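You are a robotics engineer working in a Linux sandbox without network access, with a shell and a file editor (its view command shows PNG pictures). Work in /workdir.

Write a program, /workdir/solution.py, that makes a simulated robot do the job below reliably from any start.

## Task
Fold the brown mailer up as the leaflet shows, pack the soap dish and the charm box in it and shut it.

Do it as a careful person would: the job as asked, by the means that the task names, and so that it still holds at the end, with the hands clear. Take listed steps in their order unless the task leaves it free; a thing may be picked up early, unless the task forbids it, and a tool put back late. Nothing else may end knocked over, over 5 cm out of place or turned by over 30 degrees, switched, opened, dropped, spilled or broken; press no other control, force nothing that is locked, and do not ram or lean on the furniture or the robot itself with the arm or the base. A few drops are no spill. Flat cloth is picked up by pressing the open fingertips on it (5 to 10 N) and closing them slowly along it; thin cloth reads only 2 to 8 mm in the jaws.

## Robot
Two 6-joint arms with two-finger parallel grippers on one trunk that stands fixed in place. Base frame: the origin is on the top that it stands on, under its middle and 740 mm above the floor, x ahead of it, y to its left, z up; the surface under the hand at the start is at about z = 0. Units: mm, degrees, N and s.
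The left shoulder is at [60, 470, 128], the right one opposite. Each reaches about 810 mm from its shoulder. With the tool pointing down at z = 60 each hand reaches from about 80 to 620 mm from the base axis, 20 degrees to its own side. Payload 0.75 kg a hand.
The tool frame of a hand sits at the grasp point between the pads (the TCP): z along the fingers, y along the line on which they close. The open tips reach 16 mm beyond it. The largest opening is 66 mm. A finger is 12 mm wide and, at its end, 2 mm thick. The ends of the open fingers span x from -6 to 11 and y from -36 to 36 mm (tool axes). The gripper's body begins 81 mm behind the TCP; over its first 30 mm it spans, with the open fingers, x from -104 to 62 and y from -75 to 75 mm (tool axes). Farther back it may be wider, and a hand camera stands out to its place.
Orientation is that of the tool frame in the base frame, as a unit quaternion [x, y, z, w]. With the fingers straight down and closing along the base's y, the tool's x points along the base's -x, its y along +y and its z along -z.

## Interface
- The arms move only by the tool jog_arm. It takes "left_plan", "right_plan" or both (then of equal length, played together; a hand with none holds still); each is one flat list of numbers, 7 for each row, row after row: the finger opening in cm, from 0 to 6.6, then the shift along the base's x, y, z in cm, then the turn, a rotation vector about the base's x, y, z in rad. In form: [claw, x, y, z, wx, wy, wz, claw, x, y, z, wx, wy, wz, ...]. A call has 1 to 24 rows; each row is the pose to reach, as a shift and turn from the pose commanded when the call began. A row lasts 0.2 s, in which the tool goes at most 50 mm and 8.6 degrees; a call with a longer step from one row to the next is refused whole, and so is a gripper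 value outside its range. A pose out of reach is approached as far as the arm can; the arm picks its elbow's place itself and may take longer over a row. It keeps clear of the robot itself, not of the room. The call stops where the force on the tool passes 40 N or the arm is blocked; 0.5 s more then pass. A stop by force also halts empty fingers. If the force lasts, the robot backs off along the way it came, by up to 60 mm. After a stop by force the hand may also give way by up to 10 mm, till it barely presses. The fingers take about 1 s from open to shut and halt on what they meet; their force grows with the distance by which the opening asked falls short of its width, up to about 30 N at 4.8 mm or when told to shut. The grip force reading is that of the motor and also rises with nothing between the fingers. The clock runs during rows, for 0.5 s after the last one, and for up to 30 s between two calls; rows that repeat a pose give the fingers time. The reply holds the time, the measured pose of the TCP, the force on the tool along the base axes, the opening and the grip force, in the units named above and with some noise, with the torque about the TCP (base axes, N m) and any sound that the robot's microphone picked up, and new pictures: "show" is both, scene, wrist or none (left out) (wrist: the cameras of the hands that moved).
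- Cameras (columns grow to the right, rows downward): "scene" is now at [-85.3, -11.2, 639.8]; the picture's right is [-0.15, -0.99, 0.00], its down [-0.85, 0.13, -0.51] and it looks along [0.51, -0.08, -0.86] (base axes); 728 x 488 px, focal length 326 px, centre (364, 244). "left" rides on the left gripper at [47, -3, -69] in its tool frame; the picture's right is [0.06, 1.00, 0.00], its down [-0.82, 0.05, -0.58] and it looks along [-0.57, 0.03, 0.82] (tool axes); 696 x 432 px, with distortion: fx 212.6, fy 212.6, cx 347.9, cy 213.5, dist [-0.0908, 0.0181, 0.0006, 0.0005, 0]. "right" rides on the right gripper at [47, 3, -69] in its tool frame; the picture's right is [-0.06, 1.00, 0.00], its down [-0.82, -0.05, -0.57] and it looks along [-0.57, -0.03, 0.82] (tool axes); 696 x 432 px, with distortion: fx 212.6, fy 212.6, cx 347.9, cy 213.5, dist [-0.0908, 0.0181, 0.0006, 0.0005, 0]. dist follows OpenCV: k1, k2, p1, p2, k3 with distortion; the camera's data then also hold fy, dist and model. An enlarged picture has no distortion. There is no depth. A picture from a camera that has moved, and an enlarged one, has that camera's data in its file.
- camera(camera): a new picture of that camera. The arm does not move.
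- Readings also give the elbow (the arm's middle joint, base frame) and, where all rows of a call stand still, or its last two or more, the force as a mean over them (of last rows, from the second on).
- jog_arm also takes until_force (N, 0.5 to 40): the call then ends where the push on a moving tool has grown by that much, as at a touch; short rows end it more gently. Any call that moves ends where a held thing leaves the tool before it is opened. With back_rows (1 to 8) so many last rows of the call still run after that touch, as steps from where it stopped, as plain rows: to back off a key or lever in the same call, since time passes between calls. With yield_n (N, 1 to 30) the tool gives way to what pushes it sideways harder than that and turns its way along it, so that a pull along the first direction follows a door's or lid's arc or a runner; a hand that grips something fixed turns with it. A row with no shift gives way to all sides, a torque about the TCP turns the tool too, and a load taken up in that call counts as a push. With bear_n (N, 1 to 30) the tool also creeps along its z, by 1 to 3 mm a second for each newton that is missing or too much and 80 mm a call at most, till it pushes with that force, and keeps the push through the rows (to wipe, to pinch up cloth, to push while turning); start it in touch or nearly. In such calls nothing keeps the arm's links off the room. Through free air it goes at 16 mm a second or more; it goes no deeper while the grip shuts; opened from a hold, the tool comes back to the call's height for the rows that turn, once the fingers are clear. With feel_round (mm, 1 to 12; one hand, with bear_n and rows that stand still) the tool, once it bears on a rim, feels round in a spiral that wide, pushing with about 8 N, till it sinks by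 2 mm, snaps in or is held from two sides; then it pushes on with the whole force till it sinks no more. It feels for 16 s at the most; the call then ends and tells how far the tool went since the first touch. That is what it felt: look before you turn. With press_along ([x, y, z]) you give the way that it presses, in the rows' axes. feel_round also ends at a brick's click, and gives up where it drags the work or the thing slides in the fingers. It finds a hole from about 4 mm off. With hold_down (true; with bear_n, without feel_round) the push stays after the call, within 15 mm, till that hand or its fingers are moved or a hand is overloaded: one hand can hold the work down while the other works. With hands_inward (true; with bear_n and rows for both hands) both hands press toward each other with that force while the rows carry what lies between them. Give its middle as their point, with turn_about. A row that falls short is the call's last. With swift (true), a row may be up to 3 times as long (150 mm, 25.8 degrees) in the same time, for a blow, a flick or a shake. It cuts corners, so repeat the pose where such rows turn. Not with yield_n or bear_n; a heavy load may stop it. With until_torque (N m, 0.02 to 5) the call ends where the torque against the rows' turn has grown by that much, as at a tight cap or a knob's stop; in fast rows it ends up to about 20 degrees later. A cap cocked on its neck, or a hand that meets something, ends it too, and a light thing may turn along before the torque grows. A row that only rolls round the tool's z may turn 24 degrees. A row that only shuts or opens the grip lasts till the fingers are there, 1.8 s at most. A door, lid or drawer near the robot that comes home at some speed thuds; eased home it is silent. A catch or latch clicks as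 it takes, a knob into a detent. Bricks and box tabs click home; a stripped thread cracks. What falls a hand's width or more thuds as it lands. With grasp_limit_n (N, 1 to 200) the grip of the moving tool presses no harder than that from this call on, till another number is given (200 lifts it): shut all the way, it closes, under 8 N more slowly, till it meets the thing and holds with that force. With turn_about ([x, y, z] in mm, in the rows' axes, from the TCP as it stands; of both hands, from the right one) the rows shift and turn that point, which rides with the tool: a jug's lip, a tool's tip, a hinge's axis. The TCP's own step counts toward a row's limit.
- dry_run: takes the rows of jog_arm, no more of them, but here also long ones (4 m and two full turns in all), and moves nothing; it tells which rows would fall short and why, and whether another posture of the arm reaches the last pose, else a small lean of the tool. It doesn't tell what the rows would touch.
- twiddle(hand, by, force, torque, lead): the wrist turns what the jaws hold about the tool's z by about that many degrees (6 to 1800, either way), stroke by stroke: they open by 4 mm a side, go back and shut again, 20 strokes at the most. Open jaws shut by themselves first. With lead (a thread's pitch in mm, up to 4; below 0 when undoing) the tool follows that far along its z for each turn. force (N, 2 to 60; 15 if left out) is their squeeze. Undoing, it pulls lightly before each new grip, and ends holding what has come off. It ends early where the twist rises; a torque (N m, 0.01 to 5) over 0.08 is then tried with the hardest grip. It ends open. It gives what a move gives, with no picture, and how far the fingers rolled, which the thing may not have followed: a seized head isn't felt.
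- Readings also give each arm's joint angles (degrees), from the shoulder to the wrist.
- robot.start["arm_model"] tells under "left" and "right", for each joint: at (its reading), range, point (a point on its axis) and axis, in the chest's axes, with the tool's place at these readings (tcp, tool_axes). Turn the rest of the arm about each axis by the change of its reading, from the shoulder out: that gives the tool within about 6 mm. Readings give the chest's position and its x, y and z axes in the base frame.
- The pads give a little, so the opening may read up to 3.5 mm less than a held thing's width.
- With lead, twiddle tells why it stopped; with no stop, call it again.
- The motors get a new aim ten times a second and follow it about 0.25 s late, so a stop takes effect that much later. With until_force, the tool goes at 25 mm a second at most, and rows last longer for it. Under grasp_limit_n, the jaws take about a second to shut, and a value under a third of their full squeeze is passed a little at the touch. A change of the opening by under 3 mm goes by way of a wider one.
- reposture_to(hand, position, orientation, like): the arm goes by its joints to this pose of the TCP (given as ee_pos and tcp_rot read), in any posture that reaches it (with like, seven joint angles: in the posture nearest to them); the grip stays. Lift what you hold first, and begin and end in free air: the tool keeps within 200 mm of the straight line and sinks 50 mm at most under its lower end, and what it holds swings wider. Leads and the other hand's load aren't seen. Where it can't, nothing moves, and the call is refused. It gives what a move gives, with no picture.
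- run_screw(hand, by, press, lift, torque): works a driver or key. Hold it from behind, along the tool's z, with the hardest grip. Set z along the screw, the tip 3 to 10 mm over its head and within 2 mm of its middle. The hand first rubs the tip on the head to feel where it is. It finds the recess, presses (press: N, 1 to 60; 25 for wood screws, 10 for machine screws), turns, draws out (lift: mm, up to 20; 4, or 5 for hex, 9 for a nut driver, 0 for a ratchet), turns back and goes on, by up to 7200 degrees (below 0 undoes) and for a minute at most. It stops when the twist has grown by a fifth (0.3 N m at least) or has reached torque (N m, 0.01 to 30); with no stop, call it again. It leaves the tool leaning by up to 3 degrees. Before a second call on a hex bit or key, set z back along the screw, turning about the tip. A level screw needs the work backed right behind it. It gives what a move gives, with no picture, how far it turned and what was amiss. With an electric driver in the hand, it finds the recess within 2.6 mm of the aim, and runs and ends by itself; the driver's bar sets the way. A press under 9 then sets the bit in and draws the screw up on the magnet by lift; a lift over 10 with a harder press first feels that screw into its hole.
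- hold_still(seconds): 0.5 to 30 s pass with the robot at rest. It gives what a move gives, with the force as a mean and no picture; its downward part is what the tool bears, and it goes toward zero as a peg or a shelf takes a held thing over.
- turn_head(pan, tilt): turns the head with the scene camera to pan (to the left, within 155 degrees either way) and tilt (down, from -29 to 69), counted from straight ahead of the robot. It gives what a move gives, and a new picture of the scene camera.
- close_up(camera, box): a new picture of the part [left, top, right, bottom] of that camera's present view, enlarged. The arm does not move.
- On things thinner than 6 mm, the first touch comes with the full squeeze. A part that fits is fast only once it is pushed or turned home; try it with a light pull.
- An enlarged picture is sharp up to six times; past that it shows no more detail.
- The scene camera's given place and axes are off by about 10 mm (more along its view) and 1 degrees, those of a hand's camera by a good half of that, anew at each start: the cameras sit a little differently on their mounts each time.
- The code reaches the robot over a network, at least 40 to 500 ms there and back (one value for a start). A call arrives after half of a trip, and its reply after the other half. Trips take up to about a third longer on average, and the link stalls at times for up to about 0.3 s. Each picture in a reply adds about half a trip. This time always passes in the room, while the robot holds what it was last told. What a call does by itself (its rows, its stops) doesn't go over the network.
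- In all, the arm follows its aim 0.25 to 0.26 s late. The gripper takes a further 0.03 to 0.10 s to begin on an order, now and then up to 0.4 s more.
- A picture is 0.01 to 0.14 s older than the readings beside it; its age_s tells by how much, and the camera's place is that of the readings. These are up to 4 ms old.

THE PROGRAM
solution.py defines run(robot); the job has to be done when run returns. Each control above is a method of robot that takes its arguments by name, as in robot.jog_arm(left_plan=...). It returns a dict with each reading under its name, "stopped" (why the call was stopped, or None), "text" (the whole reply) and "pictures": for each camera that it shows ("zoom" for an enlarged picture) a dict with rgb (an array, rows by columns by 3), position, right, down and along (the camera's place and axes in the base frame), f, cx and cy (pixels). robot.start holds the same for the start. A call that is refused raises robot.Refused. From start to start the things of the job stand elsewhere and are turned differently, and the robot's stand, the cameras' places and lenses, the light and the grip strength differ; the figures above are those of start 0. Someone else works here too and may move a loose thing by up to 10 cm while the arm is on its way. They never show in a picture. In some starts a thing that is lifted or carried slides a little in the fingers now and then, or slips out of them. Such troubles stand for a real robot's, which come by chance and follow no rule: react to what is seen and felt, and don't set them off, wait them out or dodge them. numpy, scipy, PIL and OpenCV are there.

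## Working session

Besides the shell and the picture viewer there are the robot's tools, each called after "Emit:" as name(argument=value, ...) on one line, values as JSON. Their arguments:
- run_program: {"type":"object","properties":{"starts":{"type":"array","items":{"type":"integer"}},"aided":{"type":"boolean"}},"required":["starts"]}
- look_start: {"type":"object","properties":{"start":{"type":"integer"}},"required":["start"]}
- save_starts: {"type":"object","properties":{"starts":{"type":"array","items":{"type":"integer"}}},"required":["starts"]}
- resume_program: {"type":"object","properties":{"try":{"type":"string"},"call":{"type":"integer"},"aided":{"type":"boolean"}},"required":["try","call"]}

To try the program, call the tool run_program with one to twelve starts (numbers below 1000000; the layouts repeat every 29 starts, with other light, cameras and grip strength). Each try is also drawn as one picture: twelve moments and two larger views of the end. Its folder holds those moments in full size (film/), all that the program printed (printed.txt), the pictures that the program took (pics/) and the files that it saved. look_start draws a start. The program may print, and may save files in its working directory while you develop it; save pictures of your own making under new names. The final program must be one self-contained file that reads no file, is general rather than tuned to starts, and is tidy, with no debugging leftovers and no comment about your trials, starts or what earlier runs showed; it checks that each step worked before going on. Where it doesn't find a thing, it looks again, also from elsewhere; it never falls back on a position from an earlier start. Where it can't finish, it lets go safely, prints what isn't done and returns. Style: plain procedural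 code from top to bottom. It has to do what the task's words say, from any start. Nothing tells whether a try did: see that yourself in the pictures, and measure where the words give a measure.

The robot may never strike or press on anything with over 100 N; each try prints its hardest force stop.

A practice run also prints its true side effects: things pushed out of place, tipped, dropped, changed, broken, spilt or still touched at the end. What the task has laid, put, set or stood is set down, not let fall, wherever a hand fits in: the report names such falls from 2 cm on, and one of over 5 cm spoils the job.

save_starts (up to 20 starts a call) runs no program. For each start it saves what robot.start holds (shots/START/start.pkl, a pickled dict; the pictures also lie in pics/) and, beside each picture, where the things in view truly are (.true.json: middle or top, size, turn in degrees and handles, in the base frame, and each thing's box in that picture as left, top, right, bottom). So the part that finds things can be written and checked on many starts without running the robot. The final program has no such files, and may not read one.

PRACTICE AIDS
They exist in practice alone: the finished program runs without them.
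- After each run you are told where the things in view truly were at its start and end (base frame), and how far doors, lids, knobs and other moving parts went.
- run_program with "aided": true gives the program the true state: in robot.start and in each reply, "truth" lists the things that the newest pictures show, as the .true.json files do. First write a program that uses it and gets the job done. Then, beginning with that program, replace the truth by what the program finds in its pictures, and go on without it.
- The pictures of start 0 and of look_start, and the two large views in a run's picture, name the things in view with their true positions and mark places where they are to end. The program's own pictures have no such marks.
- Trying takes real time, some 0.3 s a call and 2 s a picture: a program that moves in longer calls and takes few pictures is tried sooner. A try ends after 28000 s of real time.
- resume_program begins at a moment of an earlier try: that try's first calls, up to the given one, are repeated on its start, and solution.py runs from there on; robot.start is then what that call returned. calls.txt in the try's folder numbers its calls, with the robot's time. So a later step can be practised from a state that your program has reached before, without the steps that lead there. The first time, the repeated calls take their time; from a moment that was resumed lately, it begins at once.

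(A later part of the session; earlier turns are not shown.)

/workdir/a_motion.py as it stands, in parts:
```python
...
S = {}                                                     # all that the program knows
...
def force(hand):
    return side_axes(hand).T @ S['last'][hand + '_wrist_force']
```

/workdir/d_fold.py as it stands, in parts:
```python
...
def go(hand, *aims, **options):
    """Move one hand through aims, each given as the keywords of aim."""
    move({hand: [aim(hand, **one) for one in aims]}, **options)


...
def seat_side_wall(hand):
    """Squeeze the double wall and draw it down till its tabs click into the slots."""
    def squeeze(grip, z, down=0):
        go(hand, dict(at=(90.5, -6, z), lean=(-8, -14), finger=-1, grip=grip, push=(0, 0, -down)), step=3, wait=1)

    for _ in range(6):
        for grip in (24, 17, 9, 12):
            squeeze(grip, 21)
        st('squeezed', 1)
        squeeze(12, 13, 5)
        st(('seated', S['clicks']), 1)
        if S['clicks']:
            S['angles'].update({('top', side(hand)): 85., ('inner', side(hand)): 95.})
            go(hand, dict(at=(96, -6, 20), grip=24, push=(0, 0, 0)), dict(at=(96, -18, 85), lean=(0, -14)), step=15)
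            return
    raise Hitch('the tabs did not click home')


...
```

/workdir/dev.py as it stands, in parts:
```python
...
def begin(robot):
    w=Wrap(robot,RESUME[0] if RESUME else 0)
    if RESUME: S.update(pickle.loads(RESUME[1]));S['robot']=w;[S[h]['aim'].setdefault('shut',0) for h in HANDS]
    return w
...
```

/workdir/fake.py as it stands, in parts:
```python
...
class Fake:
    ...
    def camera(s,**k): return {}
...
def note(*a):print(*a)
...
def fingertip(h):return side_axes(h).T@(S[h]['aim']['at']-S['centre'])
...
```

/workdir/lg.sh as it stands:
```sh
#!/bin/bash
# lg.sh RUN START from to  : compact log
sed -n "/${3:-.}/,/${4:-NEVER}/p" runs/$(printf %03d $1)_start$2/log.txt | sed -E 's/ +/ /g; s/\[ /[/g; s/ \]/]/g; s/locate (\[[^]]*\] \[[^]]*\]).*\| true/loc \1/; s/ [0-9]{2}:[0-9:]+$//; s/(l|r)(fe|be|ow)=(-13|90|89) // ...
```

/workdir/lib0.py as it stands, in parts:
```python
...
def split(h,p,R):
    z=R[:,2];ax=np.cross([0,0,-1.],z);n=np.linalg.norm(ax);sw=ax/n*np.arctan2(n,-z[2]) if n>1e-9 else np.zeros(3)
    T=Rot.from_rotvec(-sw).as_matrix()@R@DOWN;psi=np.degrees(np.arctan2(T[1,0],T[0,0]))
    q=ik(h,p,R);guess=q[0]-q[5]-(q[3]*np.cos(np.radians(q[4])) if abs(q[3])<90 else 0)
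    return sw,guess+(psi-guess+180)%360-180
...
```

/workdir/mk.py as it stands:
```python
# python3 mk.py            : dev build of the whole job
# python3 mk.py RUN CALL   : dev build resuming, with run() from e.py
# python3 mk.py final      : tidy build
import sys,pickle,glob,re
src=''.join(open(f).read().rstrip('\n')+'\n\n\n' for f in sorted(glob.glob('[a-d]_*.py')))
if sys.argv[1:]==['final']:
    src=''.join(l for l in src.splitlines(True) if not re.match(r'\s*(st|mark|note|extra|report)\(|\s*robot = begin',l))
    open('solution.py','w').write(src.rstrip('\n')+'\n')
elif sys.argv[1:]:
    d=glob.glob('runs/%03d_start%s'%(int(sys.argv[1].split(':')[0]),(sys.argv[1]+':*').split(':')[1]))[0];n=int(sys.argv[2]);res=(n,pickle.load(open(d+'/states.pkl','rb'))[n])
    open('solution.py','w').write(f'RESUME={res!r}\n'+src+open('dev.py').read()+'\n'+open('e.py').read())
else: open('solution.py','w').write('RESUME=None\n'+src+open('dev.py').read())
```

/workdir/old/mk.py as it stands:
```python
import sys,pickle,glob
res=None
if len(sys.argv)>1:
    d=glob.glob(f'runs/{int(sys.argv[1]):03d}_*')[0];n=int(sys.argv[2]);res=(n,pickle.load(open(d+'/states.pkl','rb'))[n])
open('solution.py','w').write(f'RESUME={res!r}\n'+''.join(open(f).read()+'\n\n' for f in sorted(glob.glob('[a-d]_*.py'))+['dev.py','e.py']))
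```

View /workdir/runs/099_start58/film.png

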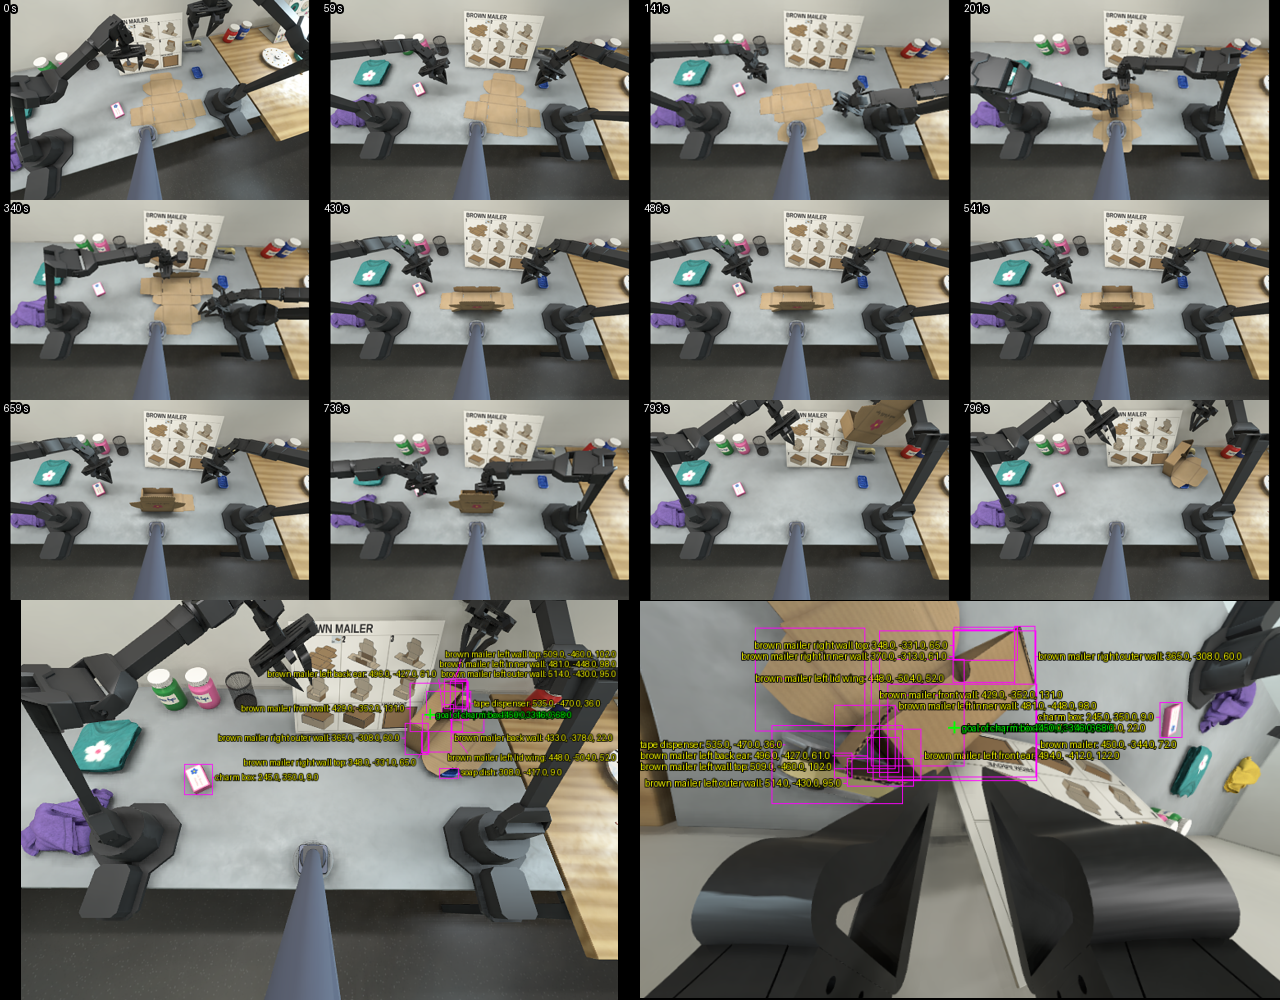

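```bash
cd /workdir && for d in runs/089_* runs/090_start{36,48} runs/099_*; do echo "== $(basename $d)"; grep -E " deep |squeezed|seated" $d/log.txt | sed -E "s/ +/ /g; s/\[ /[/g; s/(Z|bw|fw|l|lbe|lfe|rbe|rfe|llwg|rlwg|tf)=-?[0-9]+ //g; s/\[\(.*//; s/^ [0-9]+ //; s/\('seated', ([0-9]+)\)/S\1/; s/squeezed/Q/" | awk '{printf "%s | ", $0; if ($1 ~ /^S/) print ""}' | cut -c1-230; done | head -90
```

```text
== 089_start30
deep l[63.5 -8.8 19.7] F[2 -1 2]w26 riw=64 row=90 rwt=95  | MARK 225 deep t 392.1 06:34:59 | Q l[89.6 -7.3 21.5] F[1 2 0]w12 riw=103 row=90 rwt=76  | S2 l[89.9 -7.3 10.7] F[-1 1 4]w12 riw=98 row=90 rwt=82  | 
deep r[60.3 -8.8 18.8] F[2 1 0]w30 liw=60 low=89 lwt=98 row=90 rwt=82  | MARK 272 deep t 478.9 06:36:41 | Q r[90.6 -7.4 22.8] F[2 1 1]w12 liw=102 low=90 lwt=77 row=90 rwt=82  | S2 r[89.8 -7.8 12.5] F[1 1 5]w12 liw=98 low=90 lwt=81
== 089_start32
deep l[60.4 -10.8 20.3] F[3 1 2]w32 riw=55 row=89 rwt=98  | MARK 239 deep t 451.7 06:35:38 | Q l[88.9 -7.5 23.3] F[3 1 0]w12 riw=102 row=90 rwt=77  | S2 l[89.8 -6.9 11.6] F[-1 1 5]w12 riw=97 row=90 rwt=83  | 
deep r[61.7 -7.5 18.2] F[4 1 3]w30 liw=66 low=89 lwt=92 row=90 rwt=83  | MARK 284 deep t 542.8 06:37:19 | Q r[90. -6.9 21.4] F[2 1 0]w12 liw=109 low=90 lwt=69 row=90 rwt=83  | S0 r[88.8 -7. 10.8] F[-2 0 4]w12 liw=110 low=90 lwt=69
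Q r[88.9 -7.3 21.6] F[1 1 2]w10 liw=110 low=90 lwt=70 row=90 rwt=83  | S0 r[91. -6.9 8.2] F[-1 0 2]w12 liw=105 low=90 lwt=75 row=90 rwt=83  | 
Q r[91.2 -6.8 19.6] F[2 1 1]w12 liw=103 low=90 lwt=76 row=90 rwt=83  | S2 r[90.4 -7.7 9.1] F[0 0 2]w12 liw=100 low=90 lwt=80 row=90 rwt=83  | 
== 089_start39
deep l[61.6 -8.9 17.8] F[3 1 2]w30 riw=60 row=89 rwt=98  | MARK 249 deep t 442.1 06:35:10 | Q l[89.1 -7.1 21.8] F[2 2 0]w12 riw=103 row=90 rwt=76  | S2 l[89.5 -6.8 8.1] F[-2 -1 2]w12 riw=98 row=90 rwt=82  | 
deep r[61.9 -10.2 20.3] F[3 1 2]w31 liw=58 low=89 lwt=98 row=90 rwt=82  | MARK 296 deep t 531.0 06:36:43 | Q r[90.7 -8.9 22.2] F[3 2 0]w12 liw=103 low=90 lwt=76 row=90 rwt=82  | S2 r[90.3 -7.8 10.8] F[0 0 4]w12 liw=98 low=90 lwt=8
== 089_start41
deep l[62.4 -10. 19.1] F[3 1 4]w31 riw=58 row=89 rwt=98  | MARK 234 deep t 501.4 06:35:52 | Q l[90.6 -5.8 21.5] F[2 2 0]w12 riw=102 row=90 rwt=77  | S2 l[91. -6.5 8.2] F[-1 0 1]w12 riw=99 row=90 rwt=81  | 
deep r[60.3 -9.7 18.7] F[4 1 1]w32 liw=65 low=89 lwt=91 row=90 rwt=82  | MARK 280 deep t 603.8 06:37:44 | Q r[90. -6.2 21.3] F[2 0 0]w12 liw=109 low=90 lwt=69 row=90 rwt=82  | S0 r[90.5 -5.8 9. ] F[-1 0 1]w12 liw=103 low=90 lwt=77
Q r[90.3 -6.3 20.1] F[2 0 0]w12 liw=102 low=90 lwt=78 row=90 rwt=82  | S2 r[89.3 -6.7 8.8] F[-1 0 2]w12 liw=100 low=90 lwt=81 row=90 rwt=82  | 
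== 089_start43
deep l[62.6 -9.9 20.4] F[4 1 4]w30 riw=59 row=89 rwt=98  | MARK 234 deep t 427.0 06:35:24 | Q l[90.2 -6.3 24. ] F[2 2 0]w12 riw=109 row=90 rwt=69  | S0 l[91.1 -6.2 12. ] F[-1 0 4]w12 riw=109 row=90 rwt=69  | 
Q l[89.7 -7. 23.1] F[2 1 0]w12 riw=105 row=90 rwt=74  | S2 l[90.6 -6.4 10.2] F[0 1 2]w12 riw=99 row=90 rwt=81  | 
deep r[62.2 -10.7 19.3] F[3 1 2]w31 liw=66 low=89 lwt=91 row=90 rwt=81  | MARK 284 deep t 519.1 06:37:08 | Q r[89. -7.4 21.1] F[3 1 1]w12 liw=105 low=90 lwt=74 row=90 rwt=81  | S2 r[89.9 -7. 10. ] F[-1 -1 2]w12 liw=100 low=90 lwt=
== 089_start44
deep l[61.3 -8.5 19.8] F[2 0 1]w30 riw=59 row=89 rwt=98  | MARK 232 deep t 495.1 06:35:50 | Q l[88.3 -7.5 21.1] F[2 2 -1]w12 riw=101 row=90 rwt=78  | S2 l[89.4 -7.1 8.5] F[1 0 4]w12 riw=97 row=90 rwt=83  | 
deep r[62.6 -9.2 18. ] F[3 2 1]w29 liw=67 low=89 lwt=92 row=90 rwt=83  | MARK 279 deep t 599.4 06:37:41 | Q r[89.6 -7.1 22. ] F[3 2 0]w12 liw=109 low=90 lwt=69 row=90 rwt=83  | S0 r[88.8 -7.5 11.2] F[-1 -1 3]w12 liw=110 low=90 lwt
Q r[88.7 -8.6 20.1] F[1 0 0]w12 liw=107 low=90 lwt=72 row=90 rwt=83  | S0 r[90.5 -7.5 7.8] F[0 0 2]w12 liw=101 low=90 lwt=78 row=90 rwt=83  | 
Q r[90.2 -7.6 20.1] F[2 1 0]w12 liw=101 low=90 lwt=78 row=90 rwt=83  | S2 r[90.8 -7.5 8.5] F[-1 -1 1]w12 liw=99 low=90 lwt=81 row=90 rwt=83  | 
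== 089_start45
deep l[59.7 -11. 20.8] F[3 0 3]w32 riw=56 row=89 rwt=98  | MARK 223 deep t 411.4 06:35:17 | Q l[88.1 -7. 24.4] F[2 2 -1]w12 riw=103 row=90 rwt=76  | S2 l[87. -7.7 11.6] F[1 1 5]w10 riw=99 row=90 rwt=81  | 
deep r[60.8 -10.9 19.6] F[3 0 3]w32 liw=63 low=90 lwt=92 row=90 rwt=82  | MARK 267 deep t 500.2 06:37:01 | Q r[89.6 -7.6 21.5] F[3 1 0]w12 liw=109 low=90 lwt=69 row=90 rwt=82  | S0 r[92.6 -6.5 8. ] F[-1 0 1]w15 liw=102 low=90 lwt=
Q r[88.7 -6.3 20.1] F[2 1 0]w12 liw=102 low=90 lwt=78 row=90 rwt=82  | S2 r[89.7 -6.8 9.1] F[-1 0 1]w12 liw=99 low=90 lwt=81 row=90 rwt=82  | 
== 089_start46
deep l[61.4 -10.2 20.8] F[3 1 2]w31 riw=57 row=89 rwt=98  | MARK 239 deep t 435.4 06:35:29 | Q l[88.7 -7.8 22.1] F[2 2 0]w12 riw=101 row=90 rwt=78  | S2 l[90.4 -7.1 10.1] F[0 -1 3]w12 riw=97 row=90 rwt=82  | 
deep r[60.6 -8.2 18.9] F[2 2 2]w32 liw=65 low=89 lwt=91 row=90 rwt=83  | MARK 286 deep t 527.7 06:37:19 | Q r[89.4 -6.4 21.6] F[3 1 1]w12 liw=109 low=90 lwt=69 row=90 rwt=83  | S0 r[91. -6.1 7.2] F[1 0 2]w11 liw=110 low=90 lwt=70 
Q r[89.3 -6.2 19.1] F[2 1 0]w10 liw=111 low=90 lwt=69 row=90 rwt=83  | S0 r[91. -5.8 7.8] F[1 -1 1]w12 liw=102 low=90 lwt=78 row=90 rwt=83  | 
Q r[90.1 -6.5 20.4] F[2 2 0]w12 liw=102 low=90 lwt=78 row=90 rwt=83  | S2 r[89.8 -7.2 9.8] F[0 0 1]w12 liw=99 low=90 lwt=81 row=90 rwt=83  | 
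== 089_start53
deep l[61.7 -8.8 19.3] F[2 0 2]w30 riw=59 row=89 rwt=98  | MARK 249 deep t 454.8 06:35:24 | Q l[89.5 -6.1 22.7] F[3 2 1]w12 riw=101 row=90 rwt=78  | S2 l[89.3 -5.9 12.4] F[-1 0 5]w12 riw=97 row=90 rwt=84  | 
deep r[65.9 -8.6 20.8] F[3 1 1]w30 liw=67 low=90 lwt=89 riw=96 rwt=84  | MARK 293 deep t 542.5 06:36:57 | Q r[91.7 -9.4 25.6] F[2 1 0]w12 liw=104 low=90 lwt=75 row=90 rwt=84  | S2 r[92.9 -9.2 12.5] F[-1 0 2]w12 liw=99 low=90 lwt=8
== 089_start55
deep l[61. -8.9 18.3] F[2 0 1]w33 riw=58 row=89 rwt=98  | MARK 224 deep t 405.2 06:34:59 | Q l[88.8 -7.3 22. ] F[3 2 1]w12 riw=102 row=90 rwt=77  | S2 l[89.5 -7.6 11.9] F[0 1 4]w13 riw=98 row=90 rwt=81  | 
deep r[60. -9.5 19.4] F[3 2 2]w32 liw=63 low=90 lwt=91 row=90 rwt=81  | MARK 271 deep t 494.4 06:36:38 | Q r[89.4 -8.7 24.1] F[4 1 0]w13 liw=107 low=90 lwt=69 row=90 rwt=81  | S0 r[89.7 -7.7 10.1] F[-1 -1 6]w11 liw=104 low=90 lwt=
Q r[90.7 -6.1 21.1] F[1 1 1]w12 liw=102 low=90 lwt=77 row=90 rwt=81  | S2 r[90.7 -6.3 10.1] F[0 -1 2]w12 liw=100 low=90 lwt=81 row=90 rwt=81  | 
== 090_start36
deep l[61.9 -9.5 20. ] F[3 2 3]w30 riw=58 row=89 rwt=98  | MARK 241 deep t 421.8 06:59:12 | Q l[90. -6.7 21. ] F[3 1 0]w12 riw=110 row=90 rwt=69  | S0 l[88.7 -7.2 10.8] F[-2 0 4]w12 riw=109 row=90 rwt=69  | 
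Q l[89.4 -6.1 20.7] F[2 2 -1]w11 riw=110 row=90 rwt=70  | S0 l[91.2 -5.9 7.9] F[1 0 2]w11 riw=110 row=90 rwt=70  | 
Q l[90.7 -6.7 18.9] F[2 1 0]w12 riw=104 row=90 rwt=75  | S0 l[90.2 -7.3 8.4] F[-1 -1 1]w12 riw=100 row=90 rwt=80  | 
Q l[89.8 -7. 21.4] F[3 1 0]w12 riw=99 row=90 rwt=80  | S2 l[89.6 -7.4 8. ] F[-1 0 2]w12 riw=99 row=90 rwt=82  | 
deep r[61.3 -10.1 19. ] F[3 1 3]w30 liw=59 low=89 lwt=98 row=90 rwt=85  | MARK 309 deep t 548.9 07:02:03 | Q r[90.2 -7.9 21.4] F[1 0 -1]w12 liw=110 low=90 lwt=69 row=90 rwt=85  | S0 r[88.8 -7.9 12.3] F[-1 2 7]w12 liw=110 low=90 lw
Q r[88.5 -7.1 20.8] F[2 2 -1]w10 liw=111 low=90 lwt=69 row=90 rwt=85  | S0 r[91.4 -7.6 7.1] F[1 1 2]w11 liw=105 low=90 lwt=75 row=90 rwt=85  | 
Q r[90.3 -6.4 20.8] F[2 2 1]w12 liw=102 low=90 lwt=77 row=90 rwt=84  | S2 r[89.6 -7. 8.9] F[-1 0 2]w12 liw=99 low=90 lwt=81 row=90 rwt=84  | 
== 090_start48
deep l[58.3 -9.5 18.5] F[3 1 2]w32 riw=57 row=89 rwt=98  | MARK 240 deep t 490.3 06:59:28 | Q l[87.6 -7.6 21.7] F[3 2 0]w12 riw=109 row=90 rwt=69  | S0 l[87. -7.4 11.6] F[-2 0 4]w12 riw=109 row=90 rwt=69  | 
Q l[87.9 -7. 21.7] F[3 0 -1]w12 riw=109 row=90 rwt=70  | S0 l[88.1 -7.2 11.3] F[-1 -1 4]w12 riw=109 row=90 rwt=69  | 
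Q l[88.4 -8.3 20.5] F[2 2 0]w12 riw=109 row=90 rwt=69  | S0 l[88.5 -7.8 6.6] F[0 -1 2]w11 riw=103 row=90 rwt=77  | 
Q l[88.3 -8.2 21.5] F[3 2 0]w12 riw=100 row=90 rwt=79  | S2 l[89.9 -7.5 9.1] F[0 -1 2]w12 riw=99 row=90 rwt=82  | 
deep r[59.5 -9.4 19.9] F[2 0 2]w32 liw=63 low=90 lwt=91 row=90 rwt=85  | MARK 306 deep t 630.1 07:02:24 | Q r[89.4 -5.9 21.6] F[2 2 0]w12 liw=105 low=90 lwt=74 row=90 rwt=85  | S0 r[90.2 -6. 9.7] F[0 0 2]w12 liw=101 low=90 lwt=79 
Q r[89.5 -6. 20.2] F[3 2 0]w12 liw=100 low=90 lwt=79 row=90 rwt=85  | S2 r[91. -6.4 6.8] F[-1 1 1]w13 liw=99 low=90 lwt=81 row=90 rwt=85  | 
== 099_start29
deep l[59.8 -9.2 22.7] F[2 1 2]w30 riw=56 row=89 rwt=98  | MARK 358 deep t 581.9 08:33:21 | Q l[88.7 -7.1 24. ] F[2 0 1]w12 riw=101 row=90 rwt=78  | S2 l[89.5 -7.4 12.2] F[-1 0 4]w12 riw=97 row=90 rwt=83  | 
deep r[61. -9.9 18.4] F[2 0 1]w30 liw=59 low=89 lwt=98 row=90 rwt=86  | MARK 410 deep t 683.1 08:36:12 | Q r[89.2 -6.5 22.7] F[2 0 0]w12 liw=102 low=90 lwt=77 row=90 rwt=86  | S2 r[89.4 -6.2 11.4] F[-1 0 2]w12 liw=97 low=90 lwt=83
== 099_start35
deep l[61.1 -10.4 18.9] F[3 0 2]w32 riw=57 row=89 rwt=98  | MARK 364 deep t 644.5 08:32:18 | Q l[91. -6.3 21.4] F[2 2 0]w12 riw=100 row=90 rwt=80  | S2 l[90.9 -6.1 9.4] F[-1 -1 2]w12 riw=98 row=90 rwt=83  | 
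deep r[58.6 -7. 18.4] F[2 1 0]w32 liw=64 low=89 lwt=91 row=90 rwt=86  | MARK 418 deep t 756.7 08:34:59 | Q r[89.4 -6.7 21.6] F[2 1 0]w12 liw=105 low=90 lwt=74 row=90 rwt=86  | S0 r[90.2 -7.3 8.8] F[0 0 1]w12 liw=100 low=90 lwt=80 
Q r[91.5 -5.9 19.9] F[2 1 0]w12 liw=99 low=90 lwt=80 row=90 rwt=86  | S2 r[91.3 -6.6 9.3] F[-1 0 1]w12 liw=98 low=90 lwt=82 row=90 rwt=86  | 
== 099_start39
deep l[60. -9.6 19.5] F[2 0 2]w33 riw=56 row=89 rwt=98  | MARK 259 deep t 449.6 08:29:01 | Q l[91.3 -8.3 22.6] F[2 0 0]w12 riw=109 row=90 rwt=69  | S0 l[89.8 -8.3 11.7] F[-2 0 4]w13 riw=109 row=90 rwt=69  | 
Q l[89.9 -6.3 20.3] F[2 1 0]w12 riw=109 row=90 rwt=69  | S0 l[89.1 -7.1 11.9] F[-1 0 4]w13 riw=109 row=90 rwt=69  | 
Q l[90.5 -5.6 21.8] F[1 0 0]w12 riw=109 row=90 rwt=69  | S0 l[89.1 -6.1 12.7] F[-1 -1 3]w13 riw=110 row=90 rwt=69  | 
Q l[88.3 -5.6 23.7] F[2 2 0]w11 riw=111 row=90 rwt=69  | S0 l[89.4 -5.7 10.9] F[2 0 4]w11 riw=103 row=90 rwt=77  | 
Q l[90. -5.4 21. ] F[2 1 -1]w12 riw=101 row=90 rwt=78  | S2 l[90.3 -5.7 10.9] F[-1 -1 2]w12 riw=99 row=90 rwt=81  | 
deep r[57.7 -9.6 22. ] F[3 0 2]w31 liw=56 low=89 lwt=98 row=90 rwt=85  | MARK 330 deep t 578.6 08:32:05 | Q r[86. -4.9 24.9] F[2 1 0]w12 liw=102 low=90 lwt=77 row=90 rwt=85  | S2 r[87.5 -5.1 13.2] F[0 1 3]w12 liw=98 low=90 lwt=82 
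== 099_start58
deep l[59.7 -11.9 19.6] F[2 1 2]w31 riw=57 row=89 rwt=98  | MARK 366 deep t 616.4 08:34:05 | Q l[89.2 -8. 22.4] F[2 1 0]w12 riw=109 row=90 rwt=69  | S0 l[89.2 -7.8 11.1] F[-1 0 4]w13 riw=109 row=90 rwt=70  | 
Q l[90.3 -5.5 21.1] F[3 0 1]w12 riw=109 row=90 rwt=69  | S0 l[91.1 -5.7 8. ] F[1 0 0]w12 riw=103 row=90 rwt=77  | 
Q l[90. -7.2 20.5] F[2 1 0]w12 riw=100 row=90 rwt=79  | S2 l[90.5 -7.6 8.8] F[0 0 2]w12 riw=98 row=90 rwt=82  | 
deep r[59.8 -6.4 20.8] F[2 1 1]w31 liw=54 low=90 lwt=98 row=90 rwt=85  | MARK 429 deep t 734.6 08:37:22 | Q r[89.2 -7.2 25.2] F[3 1 1]w13 liw=107 low=90 lwt=69 row=90 rwt=85  | S0 r[87.7 -7.5 15.7] F[-2 0 4]w12 liw=108 low=90 lwt=
Q r[89.2 -6.6 25.5] F[3 1 0]w12 liw=109 low=90 lwt=69 row=90 rwt=85  | S0 r[88.6 -7.2 15.4] F[-1 0 4]w12 liw=109 low=90 lwt=69 row=90 rwt=85  | 
Q r[87.8 -6.9 24.7] F[2 0 0]w12 liw=109 low=90 lwt=69 row=90 rwt=85  | S0 r[87.7 -7. 13.7] F[-2 0 3]w12 liw=110 low=90 lwt=69 row=90 rwt=85  | 
Q r[89.4 -6.9 22.1] F[2 2 -1]w12 liw=109 low=90 lwt=70 row=90 rwt=85  | S0 r[87.7 -7.6 15.6] F[-1 -1 4]w13 liw=108 low=90 lwt=70 row=90 rwt=85  | 
Q r[88. -6.4 24.8] F[2 0 0]w12 liw=109 low=90 lwt=69 row=90 rwt=85  | S0 r[88.1 -6.9 13.6] F[1 -1 1]w13 liw=109 low=90 lwt=69 row=90 rwt=85  | 
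Q r[89.1 -5.3 23.5] F[1 0 1]w13 liw=108 low=90 lwt=69 row=90 rwt=85  | S0 r[88.6 -6.2 12.2] F[-1 0 3]w12 liw=109 low=90 lwt=69 row=90 rwt=85  | 
== 099_start6
deep l[59.7 -10. 17.6] F[2 0 1]w32 riw=57 row=89 rwt=98  | MARK 337 deep t 638.8 08:34:15 | Q l[90.4 -6.9 21.7] F[3 1 1]w12 riw=101 row=90 rwt=78  | S2 l[91.4 -6.1 9.9] F[-1 1 2]w12 riw=98 row=90 rwt=83  | 
deep r[60.6 -9.5 19.8] F[3 1 2]w31 liw=63 low=90 lwt=91 row=90 rwt=86  | MARK 390 deep t 754.3 08:37:30 | Q r[89.5 -7.5 22.1] F[2 1 0]w12 liw=105 low=90 lwt=74 row=90 rwt=86  | S2 r[90.3 -7.3 9.7] F[0 1 2]w12 liw=100 low=90 lwt=80
== 099_start64
deep l[61.1 -8.5 18.7] F[3 1 2]w30 riw=65 row=90 rwt=91  | MARK 306 deep t 514.9 08:31:47 | Q l[89. -6.6 22.5] F[2 2 0]w12 riw=109 row=90 rwt=69  | S0 l[88.5 -6.8 12.2] F[-2 0 3]w12 riw=109 row=90 rwt=69  | 
Q l[89. -7.6 21.7] F[3 1 0]w12 riw=109 row=90 rwt=69  | S0 l[96.3 -7.4 10.3] F[-1 0 2]w24 riw=98 row=89 rwt=71  | 
Q l[92. -6.9 21. ] F[3 2 1]w16 riw=109 row=90 rwt=70  | S0 l[92.2 -5.4 7.4] F[1 1 0]w13 riw=106 row=90 rwt=74  | 
Q l[88.9 -6.6 21. ] F[1 1 0]w12 riw=105 row=90 rwt=74  | S0 l[92. -6. 7.] F[0 -1 2]w12 riw=102 row=90 rwt=78  | 
Q l[89.9 -6.4 20. ] F[1 1 0]w12 riw=103 row=90 rwt=76  | S0 l[90.7 -6.4 8.8] F[0 0 1]w12 riw=103 row=90 rwt=77  | 
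Q l[90.4 -6.1 22.1] F[2 1 0]w12 riw=103 row=90 rwt=76  | S0 l[91. -6.2 9.8] F[0 0 2]w12 riw=101 row=90 rwt=80  | 
deep l[61.2 -7.5 16.7] F[3 1 0]w32 riw=101 row=90 rwt=78  | MARK 362 deep t 602.0 08:34:22 | Q l[90. -5.7 20.4] F[2 1 0]w12 riw=102 row=90 rwt=78  | S2 l[90. -6.1 9.3] F[0 -1 2]w12 riw=100 row=90 rwt=80  | 
```

```bash
cd /workdir && cat > e.py <<'EOF'
def ang():
    r=S['robot'].camera(camera='scene')
    return [t['now'] for n in ('left outer wall','left wall top','left inner wall') for t in r['truth'] if t['name']=='brown mailer '+n]
def run(robot):
    robot=begin(robot)
    hand='right'
    def squeeze(grip, z, down=0):
        go(hand, dict(at=(90.5, -6, z), lean=(-8, -14), finger=-1, grip=grip, push=(0, 0, -down)), step=3, wait=1)
        note(grip,z,fingertip(hand),force(hand).round(),S['last'][hand+'_width'],S['last'][hand+'_finger_force'],ang(),S['clicks'])
    for grip in (24,17,9,6,3,12): squeeze(grip,21)
    squeeze(12,13,5)
    for grip in (17,7,12): squeeze(grip,17)
    squeeze(12,9,5)
EOF
python3 mk.py 99:58 429
```

```text
(no output)
```

Emit:
resume_program(try="099_start58", call=429, aided=true)

```text
start 58: the program ran to its end; ended at 751 s after 22 calls; force stops 2, the hardest at 45 N; side effects: mailer left side is still touched; mailer left inner is still touched; mailer front is still touched; picture: runs/100_start58/film.png
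truly, at the start (base frame, mm): brown mailer middle [99.0, -143.0, 2.0], turned -97.0 degrees; soap dish middle [309.0, -415.0, 9.0], turned 176.0 degrees; brown mailer inside top [103.0, -143.0, 3.0], turned -97.0 degrees; charm box middle [183.0, 131.0, 9.0], turned -167.0 degrees; brown mailer left lid wing middle [281.0, -65.0, 2.0], turned to 0.0 degrees (shut 90.0, open 0.0); brown mailer left back ear middle [196.0, -44.0, 2.0], turned to 0.0 degrees (shut 90.0, open 0.0); brown mailer lid middle [268.0, -163.0, 2.0], turned to -0.0 degrees (shut 90.0, open 0.0); brown mailer left wall top middle [117.0, 7.0, 2.0], turned to 0.0 degrees (shut 90.0, open 0.0); brown mailer left inner wall middle [121.0, 39.0, 2.0], turned to 0.0 degrees (shut 90.0, open 0.0); brown mailer left outer wall middle [113.0, -26.0, 2.0], turned to -0.0 degrees (shut 90.0, open 0.0); brown mailer tuck flap middle [348.0, -173.0, 2.0], turned to -0.0 degrees (shut 90.0, open 0.0); brown mailer back wall middle [184.0, -153.0, 2.0], turned to -0.0 degrees (shut 90.0, open 0.0); leaflet middle [504.0, -132.0, 133.0], turned -94.0 degrees; brown mailer left front ear middle [28.0, -23.0, 2.0], turned to -0.0 degrees (shut 90.0, open 0.0); brown mailer right lid wing middle [257.0, -261.0, 2.0], turned to 0.0 degrees (shut 90.0, open 0.0); brown mailer right back ear middle [170.0, -262.0, 2.0], turned to 0.0 degrees (shut 90.0, open 0.0)
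truly, at the end (base frame, mm): brown mailer middle [160.0, 0.0, 2.0], turned 91.0 degrees; soap dish middle [309.0, -415.0, 9.0], turned 176.0 degrees; brown mailer inside top [156.0, 0.0, 3.0], turned 91.0 degrees; charm box middle [245.0, 350.0, 9.0], turned -149.0 degrees; brown mailer left outer wall middle [161.0, -88.0, 31.0], turned to 90.0 degrees (shut 90.0, open 0.0); brown mailer left inner wall middle [161.0, -81.0, 33.0], turned to 98.1 degrees (shut 90.0, open 0.0); brown mailer left wall top middle [161.0, -84.0, 61.0], turned to 81.2 degrees (shut 90.0, open 0.0); brown mailer left back ear middle [130.0, -85.0, 29.0], turned to 89.6 degrees (shut 90.0, open 0.0); brown mailer front wall middle [216.0, 1.0, 31.0], turned to 91.0 degrees (shut 90.0, open 0.0); brown mailer back wall middle [104.0, 0.0, 31.0], turned to 90.7 degrees (shut 90.0, open 0.0); brown mailer left lid wing middle [106.0, -99.0, 116.0], turned to -0.5 degrees (shut 90.0, open 0.0); brown mailer right lid wing middle [104.0, 98.0, 116.0], turned to 0.9 degrees (shut 90.0, open 0.0); brown mailer lid middle [105.0, 0.0, 115.0], turned to 0.5 degrees (shut 90.0, open 0.0); brown mailer right back ear middle [127.0, 85.0, 29.0], turned to 89.5 degrees (shut 90.0, open 0.0); brown mailer tuck flap middle [107.0, 0.0, 196.0], turned to 1.0 degrees (shut 90.0, open 0.0); leaflet middle [504.0, -132.0, 133.0], turned -94.0 degrees
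truly, parts that move: brown mailer left lid wing turns from 90 (shut) to 0 (open) degrees: 0 at the start, -27.2 to 48.7 on the way, -0.5 at the end; brown mailer left back ear turns from 90 (shut) to 0 (open) degrees: 0 at the start, -26.7 to 147.3 on the way, 89.6 at the end; brown mailer lid turns from 90 (shut) to 0 (open) degrees: -0 at the start, -0 to 10.1 on the way, 0.5 at the end; brown mailer left wall top turns from 90 (shut) to 0 (open) degrees: 0 at the start, 0 to 98.5 on the way, 81.2 at the end; brown mailer left inner wall turns from 90 (shut) to 0 (open) degrees: 0 at the start, 0 to 111.2 on the way, 98.1 at the end; brown mailer left outer wall turns from 90 (shut) to 0 (open) degrees: -0 at the start, -0 to 90.4 on the way, 90 at the end; brown mailer tuck flap turns from 90 (shut) to 0 (open) degrees: -0 at the start, -0.3 to 1 on the way, 1 at the end; brown mailer back wall turns from 90 (shut) to 0 (open) degrees: -0 at the start, -0.1 to 147.4 on the way, 90.7 at the end
```

```bash
cd /workdir && W=190 ./lg.sh 100 58; W=200 ./lg.sh 99 58 "clear the way" "MARK.*front gripped" | grep -vE "down|slid"; W=200 ./lg.sh 99 29 "MARK.*raise the front" "MARK.*raise the back" | grep -vE "down|slid"
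```

```text
24 21 [88.5 -6.8 24.6] [-2. -1. 1.] 24.6 2.9 [90.3, 93.3, 67.0] 0
17 21 [83.5 -5.7 25.4] [-1. -0. 1.] 9.9 14.6 [90.4, 68.8, 111.2] 0
9 21 [86.7 -6.3 24.6] [-4. 0. 2.] 10.0 7.9 [90.4, 70.3, 109.8] 0
6 21 [88.9 -6.8 24.6] [-3. -1. 0.] 9.6 15.8 [90.4, 71.9, 108.2] 0
3 21 [89.7 -6.5 25.2] [-3. -1. 2.] 9.4 28.6 [90.4, 71.1, 109.0] 0
12 21 [90.3 -7.3 24.] [2. 1. 1.] 12.1 0.0 [89.7, 74.9, 104.2] 0
12 13 [87.9 -7.1 13.4] [-0. -0. 3.] 12.2 0.6 [89.9, 79.4, 99.8] 0
17 17 [89.9 -5.4 16.5] [2. 1. -0.] 17.4 0.1 [89.6, 79.4, 99.8] 0
7 17 [89.4 -5.3 19.] [-3. -1. 0.] 9.6 16.5 [90.3, 80.0, 100.4] 2
12 17 [89.1 -6.4 21.1] [2. 2. -1.] 12.3 0.1 [89.6, 79.9, 99.3] 2
12 9 [90.2 -6.4 9.6] [-1. 1. 1.] 14.1 0.1 [89.9, 81.2, 98.1] 2
MARK 115 clear the way t 148.8
 loc [180. 0. 91.2] [-0. 0. 1.2] [19 3 2] front=-4 back=-2 | [(176, 1, 2, 92.0, 0)]
 | left hand out of reach, approached as far as the arm can: row 7 (row 7: the arm would meet the robot's body; short by 4.0 mm and 0.0 degrees)
 | stopped in row 7 (left hand): the force on the tool passed its limit at 45 N (the readings are from after the stop); the commanded pose is now the measured one
HITCH raise_front_wall a hand was stopped
 loc [179. 0.3 91.2] [-1. 0.3 0.1] [19 3 2] front=-4 back=-2 | [(175, 1, 2, 92.0, 0)]
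MARK 134 raise the front wall t 178.9
 | left hand out of reach, approached as far as the arm can: row 7 (row 7: the arm would meet the robot's body; short by 6.0 mm and 1.0 degrees)
 141 edge l[-43. 15.3 7.] F[0 4 36]w0 r[47.5 -117.1 -0.2] F[-2 -12 1]w52 Z=2 [(176, 1, 2, 92.0, 0)]
 142 (0, 6, 12) l[-43. 15.3 7.] F[1 5 36]w0 r[47.5 -116.7 9.4] F[-3 -12 -1]w52 Z=2 fw=9 [(176, 1, 2, 92.0, 0)]
 143 (18, 24) l[-43. 15.3 7.] F[2 4 36]w0 r[47.5 -114. 20.1] F[-3 -11 -2]w52 Z=2 fw=20 [(176, 1, 2, 92.0, 0)]
 145 loosened l[-43.1 15.4 7.] F[3 5 37]w0 r[49.5 -132.6 32.8] F[1 1 0]w50 Z=2 fw=7 [(175, 1, 2, 91.0, 0)]
 149 edge l[-43.1 15.4 7.] F[1 4 36]w0 r[50.1 -115.6 -0.] F[-4 -14 1]w52 Z=2 fw=7 [(176, 1, 2, 91.0, 0)]
 150 arc l[-43.1 15.4 7.] F[1 4 37]w0 r[49.8 -100.8 33.9] F[-4 -6 -2]w50 Z=2 fw=44 [(176, 1, 2, 91.0, 0)]
 151 stood l[-43.1 15.4 7.] F[1 4 36]w0 r[51.5 -72.1 36.9] F[-3 -6 0]w37 Z=2 fw=73 [(176, 1, 2, 91.0, 0)]
 152 grip l[-43.1 15.4 7.] F[2 5 36]w0 r[51.5 -68.1 38.1] F[6 2 0]w2 Z=2 fw=76 [(176, 1, 2, 91.0, 0)]
MARK 154 front gripped t 228.4
MARK 148 raise the front wall t 221.2
 loc [246.3 -99.9 86.3] [-18.7 18.1 -3.7] [9 3 2] front=88 back=-3 | fw=87 lfe=-12 rfe=-12 [(242, -98, 2, 86.0, 0)]
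 loc [260.7 -112.7 88.7] [-4.3 5.3 -1.3] [6 3 3] front=89 back=-2 | fw=87 lfe=-12 rfe=-12 [(257, -111, 2, 89.0, 0)]
 170 grip l[38.5 -57.9 34.] F[0 1 2]w2 fw=88 lfe=-12 rfe=-12 [(258, -111, 2, 89.0, 0)]
 171 tipped l[40.1 -48.4 73.4] F[-4 -1 -1]w2 fw=88 lfe=-12 rfe=-12 [(254, -111, 35, 89.0, 8)]
 176 under l[40.5 -48.2 74.4] F[-3 -2 0]w2 r[121.5 181.3 3.4] F[2 0 0]w60 Z=15 fw=88 lfe=-12 rfe=-12 [(254, -111, 36, 89.0, 8)]
 | left hand out of reach, approached as far as the arm can: row 7 (row 7: the arm would meet the robot's body; short by 9.0 mm and 1.0 degrees)
 182 scooped l[29. 174.8 6.2] F[-2 0 11]w0 r[90.2 181.4 20.5] F[1 0 0]w31 Z=2 [(256, -108, 2, 88.0, 0)]
 183 grip l[29. 174.8 6.2] F[-1 0 12]w0 r[89.9 182.6 21.2] F[0 0 0]w0 Z=2 [(256, -108, 2, 88.0, 0)]
HITCH raise_back_wall a flap could not be gripped
 loc [268.2 -101.6 85.6] [7.5 11.1 -3.1] [7 3 3] front=89 back=-1 wing-1=-4 | fw=88 lfe=-12 rfe=-12 [(264, -100, 2, 86.0, 0)]
MARK 191 raise the back wall t 286.4
```

```bash
cd /workdir && python3 - <<'EOF'
import glob,cv2,numpy as np,json
for run in ('099_start35','099_start6'):
    fs=sorted(glob.glob(f'runs/{run}/pics/*scene.png'))
    ref=None;out=[]
    for f in fs[1:]:
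        im=np.float32(cv2.imread(f,0))
        if ref is None: ref=im;cv2.imwrite('v/a.png',cv2.imread(f));continue
        t=ref[12:50,300:400]
        r=cv2.matchTemplate(cv2.resize(im[4:58,290:410],None,fx=4,fy=4),cv2.resize(t,None,fx=4,fy=4),cv2.TM_CCOEFF_NORMED)
        y,x=np.unravel_index(r.argmax(),r.shape)
        if r.max()>.85: out.append((f.split('/')[-1][:3],(x-40)/4,(y-32)/4))
    print(run,[o for k,o in enumerate(out) if k==0 or abs(o[1]-out[k-1][1])+abs(o[2]-out[k-1][2])>.3 or k==len(out)-1])
EOF
grep MARK runs/099_start35/log.txt | cut -d' ' -f2-8 | tr '\n' ';'; ls runs/099_start35/pics | grep scene.png | cut -c1-3 | tr '\n' ' '
```

```text
099_start35 [('006', np.float64(0.0), np.float64(0.0)), ('329', np.float64(-1.0), np.float64(-1.0)), ('615', np.float64(-1.0), np.float64(-1.0))]
099_start6 [('006', np.float64(0.0), np.float64(0.0)), ('304', np.float64(-0.5), np.float64(-0.75)), ('594', np.float64(-0.5), np.float64(-0.75))]
23 surveyed t 31.1 08:18:32;115 turn the mailer round t 175.2;129 clear the way t 192.1 08:22:05;178 front gripped t 284.2 08:24:18;189 raise the front wall t 313.5;227 gripped t 382.7 08:26:21;243 raise the back wall t 426.2;265 slide the mailer within reach t;296 fold the ears in t 506.8;328 fold the ears in t 563.7;352 side up t 614.4 08:31:31;364 deep t 644.5 08:32:18;382 fold a side wall t 675.7;406 side up t 726.5 08:34:11;418 deep t 756.7 08:34:59;441 fold a side wall t 793.7;453 packed t 815.4 08:36:17;475 packed t 851.6 08:36:59;497 packed t 886.6 08:37:45;516 fold a wing of the lid;533 fold a wing of the lid;546 creased t 1004.7 08:41:00;552 bent t 1014.5 08:41:20;559 entered t 1025.4 08:41:44;000 005 006 031 032 033 043 053 069 072 073 083 092 108 111 112 119 122 123 130 134 137 138 147 149 158 166 216 224 232 274 277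 278 284 292 296 299 300 329 332 333 362 365 366 419 422 423 480 483 492 495 514 517 536 555 572 612 615 
```

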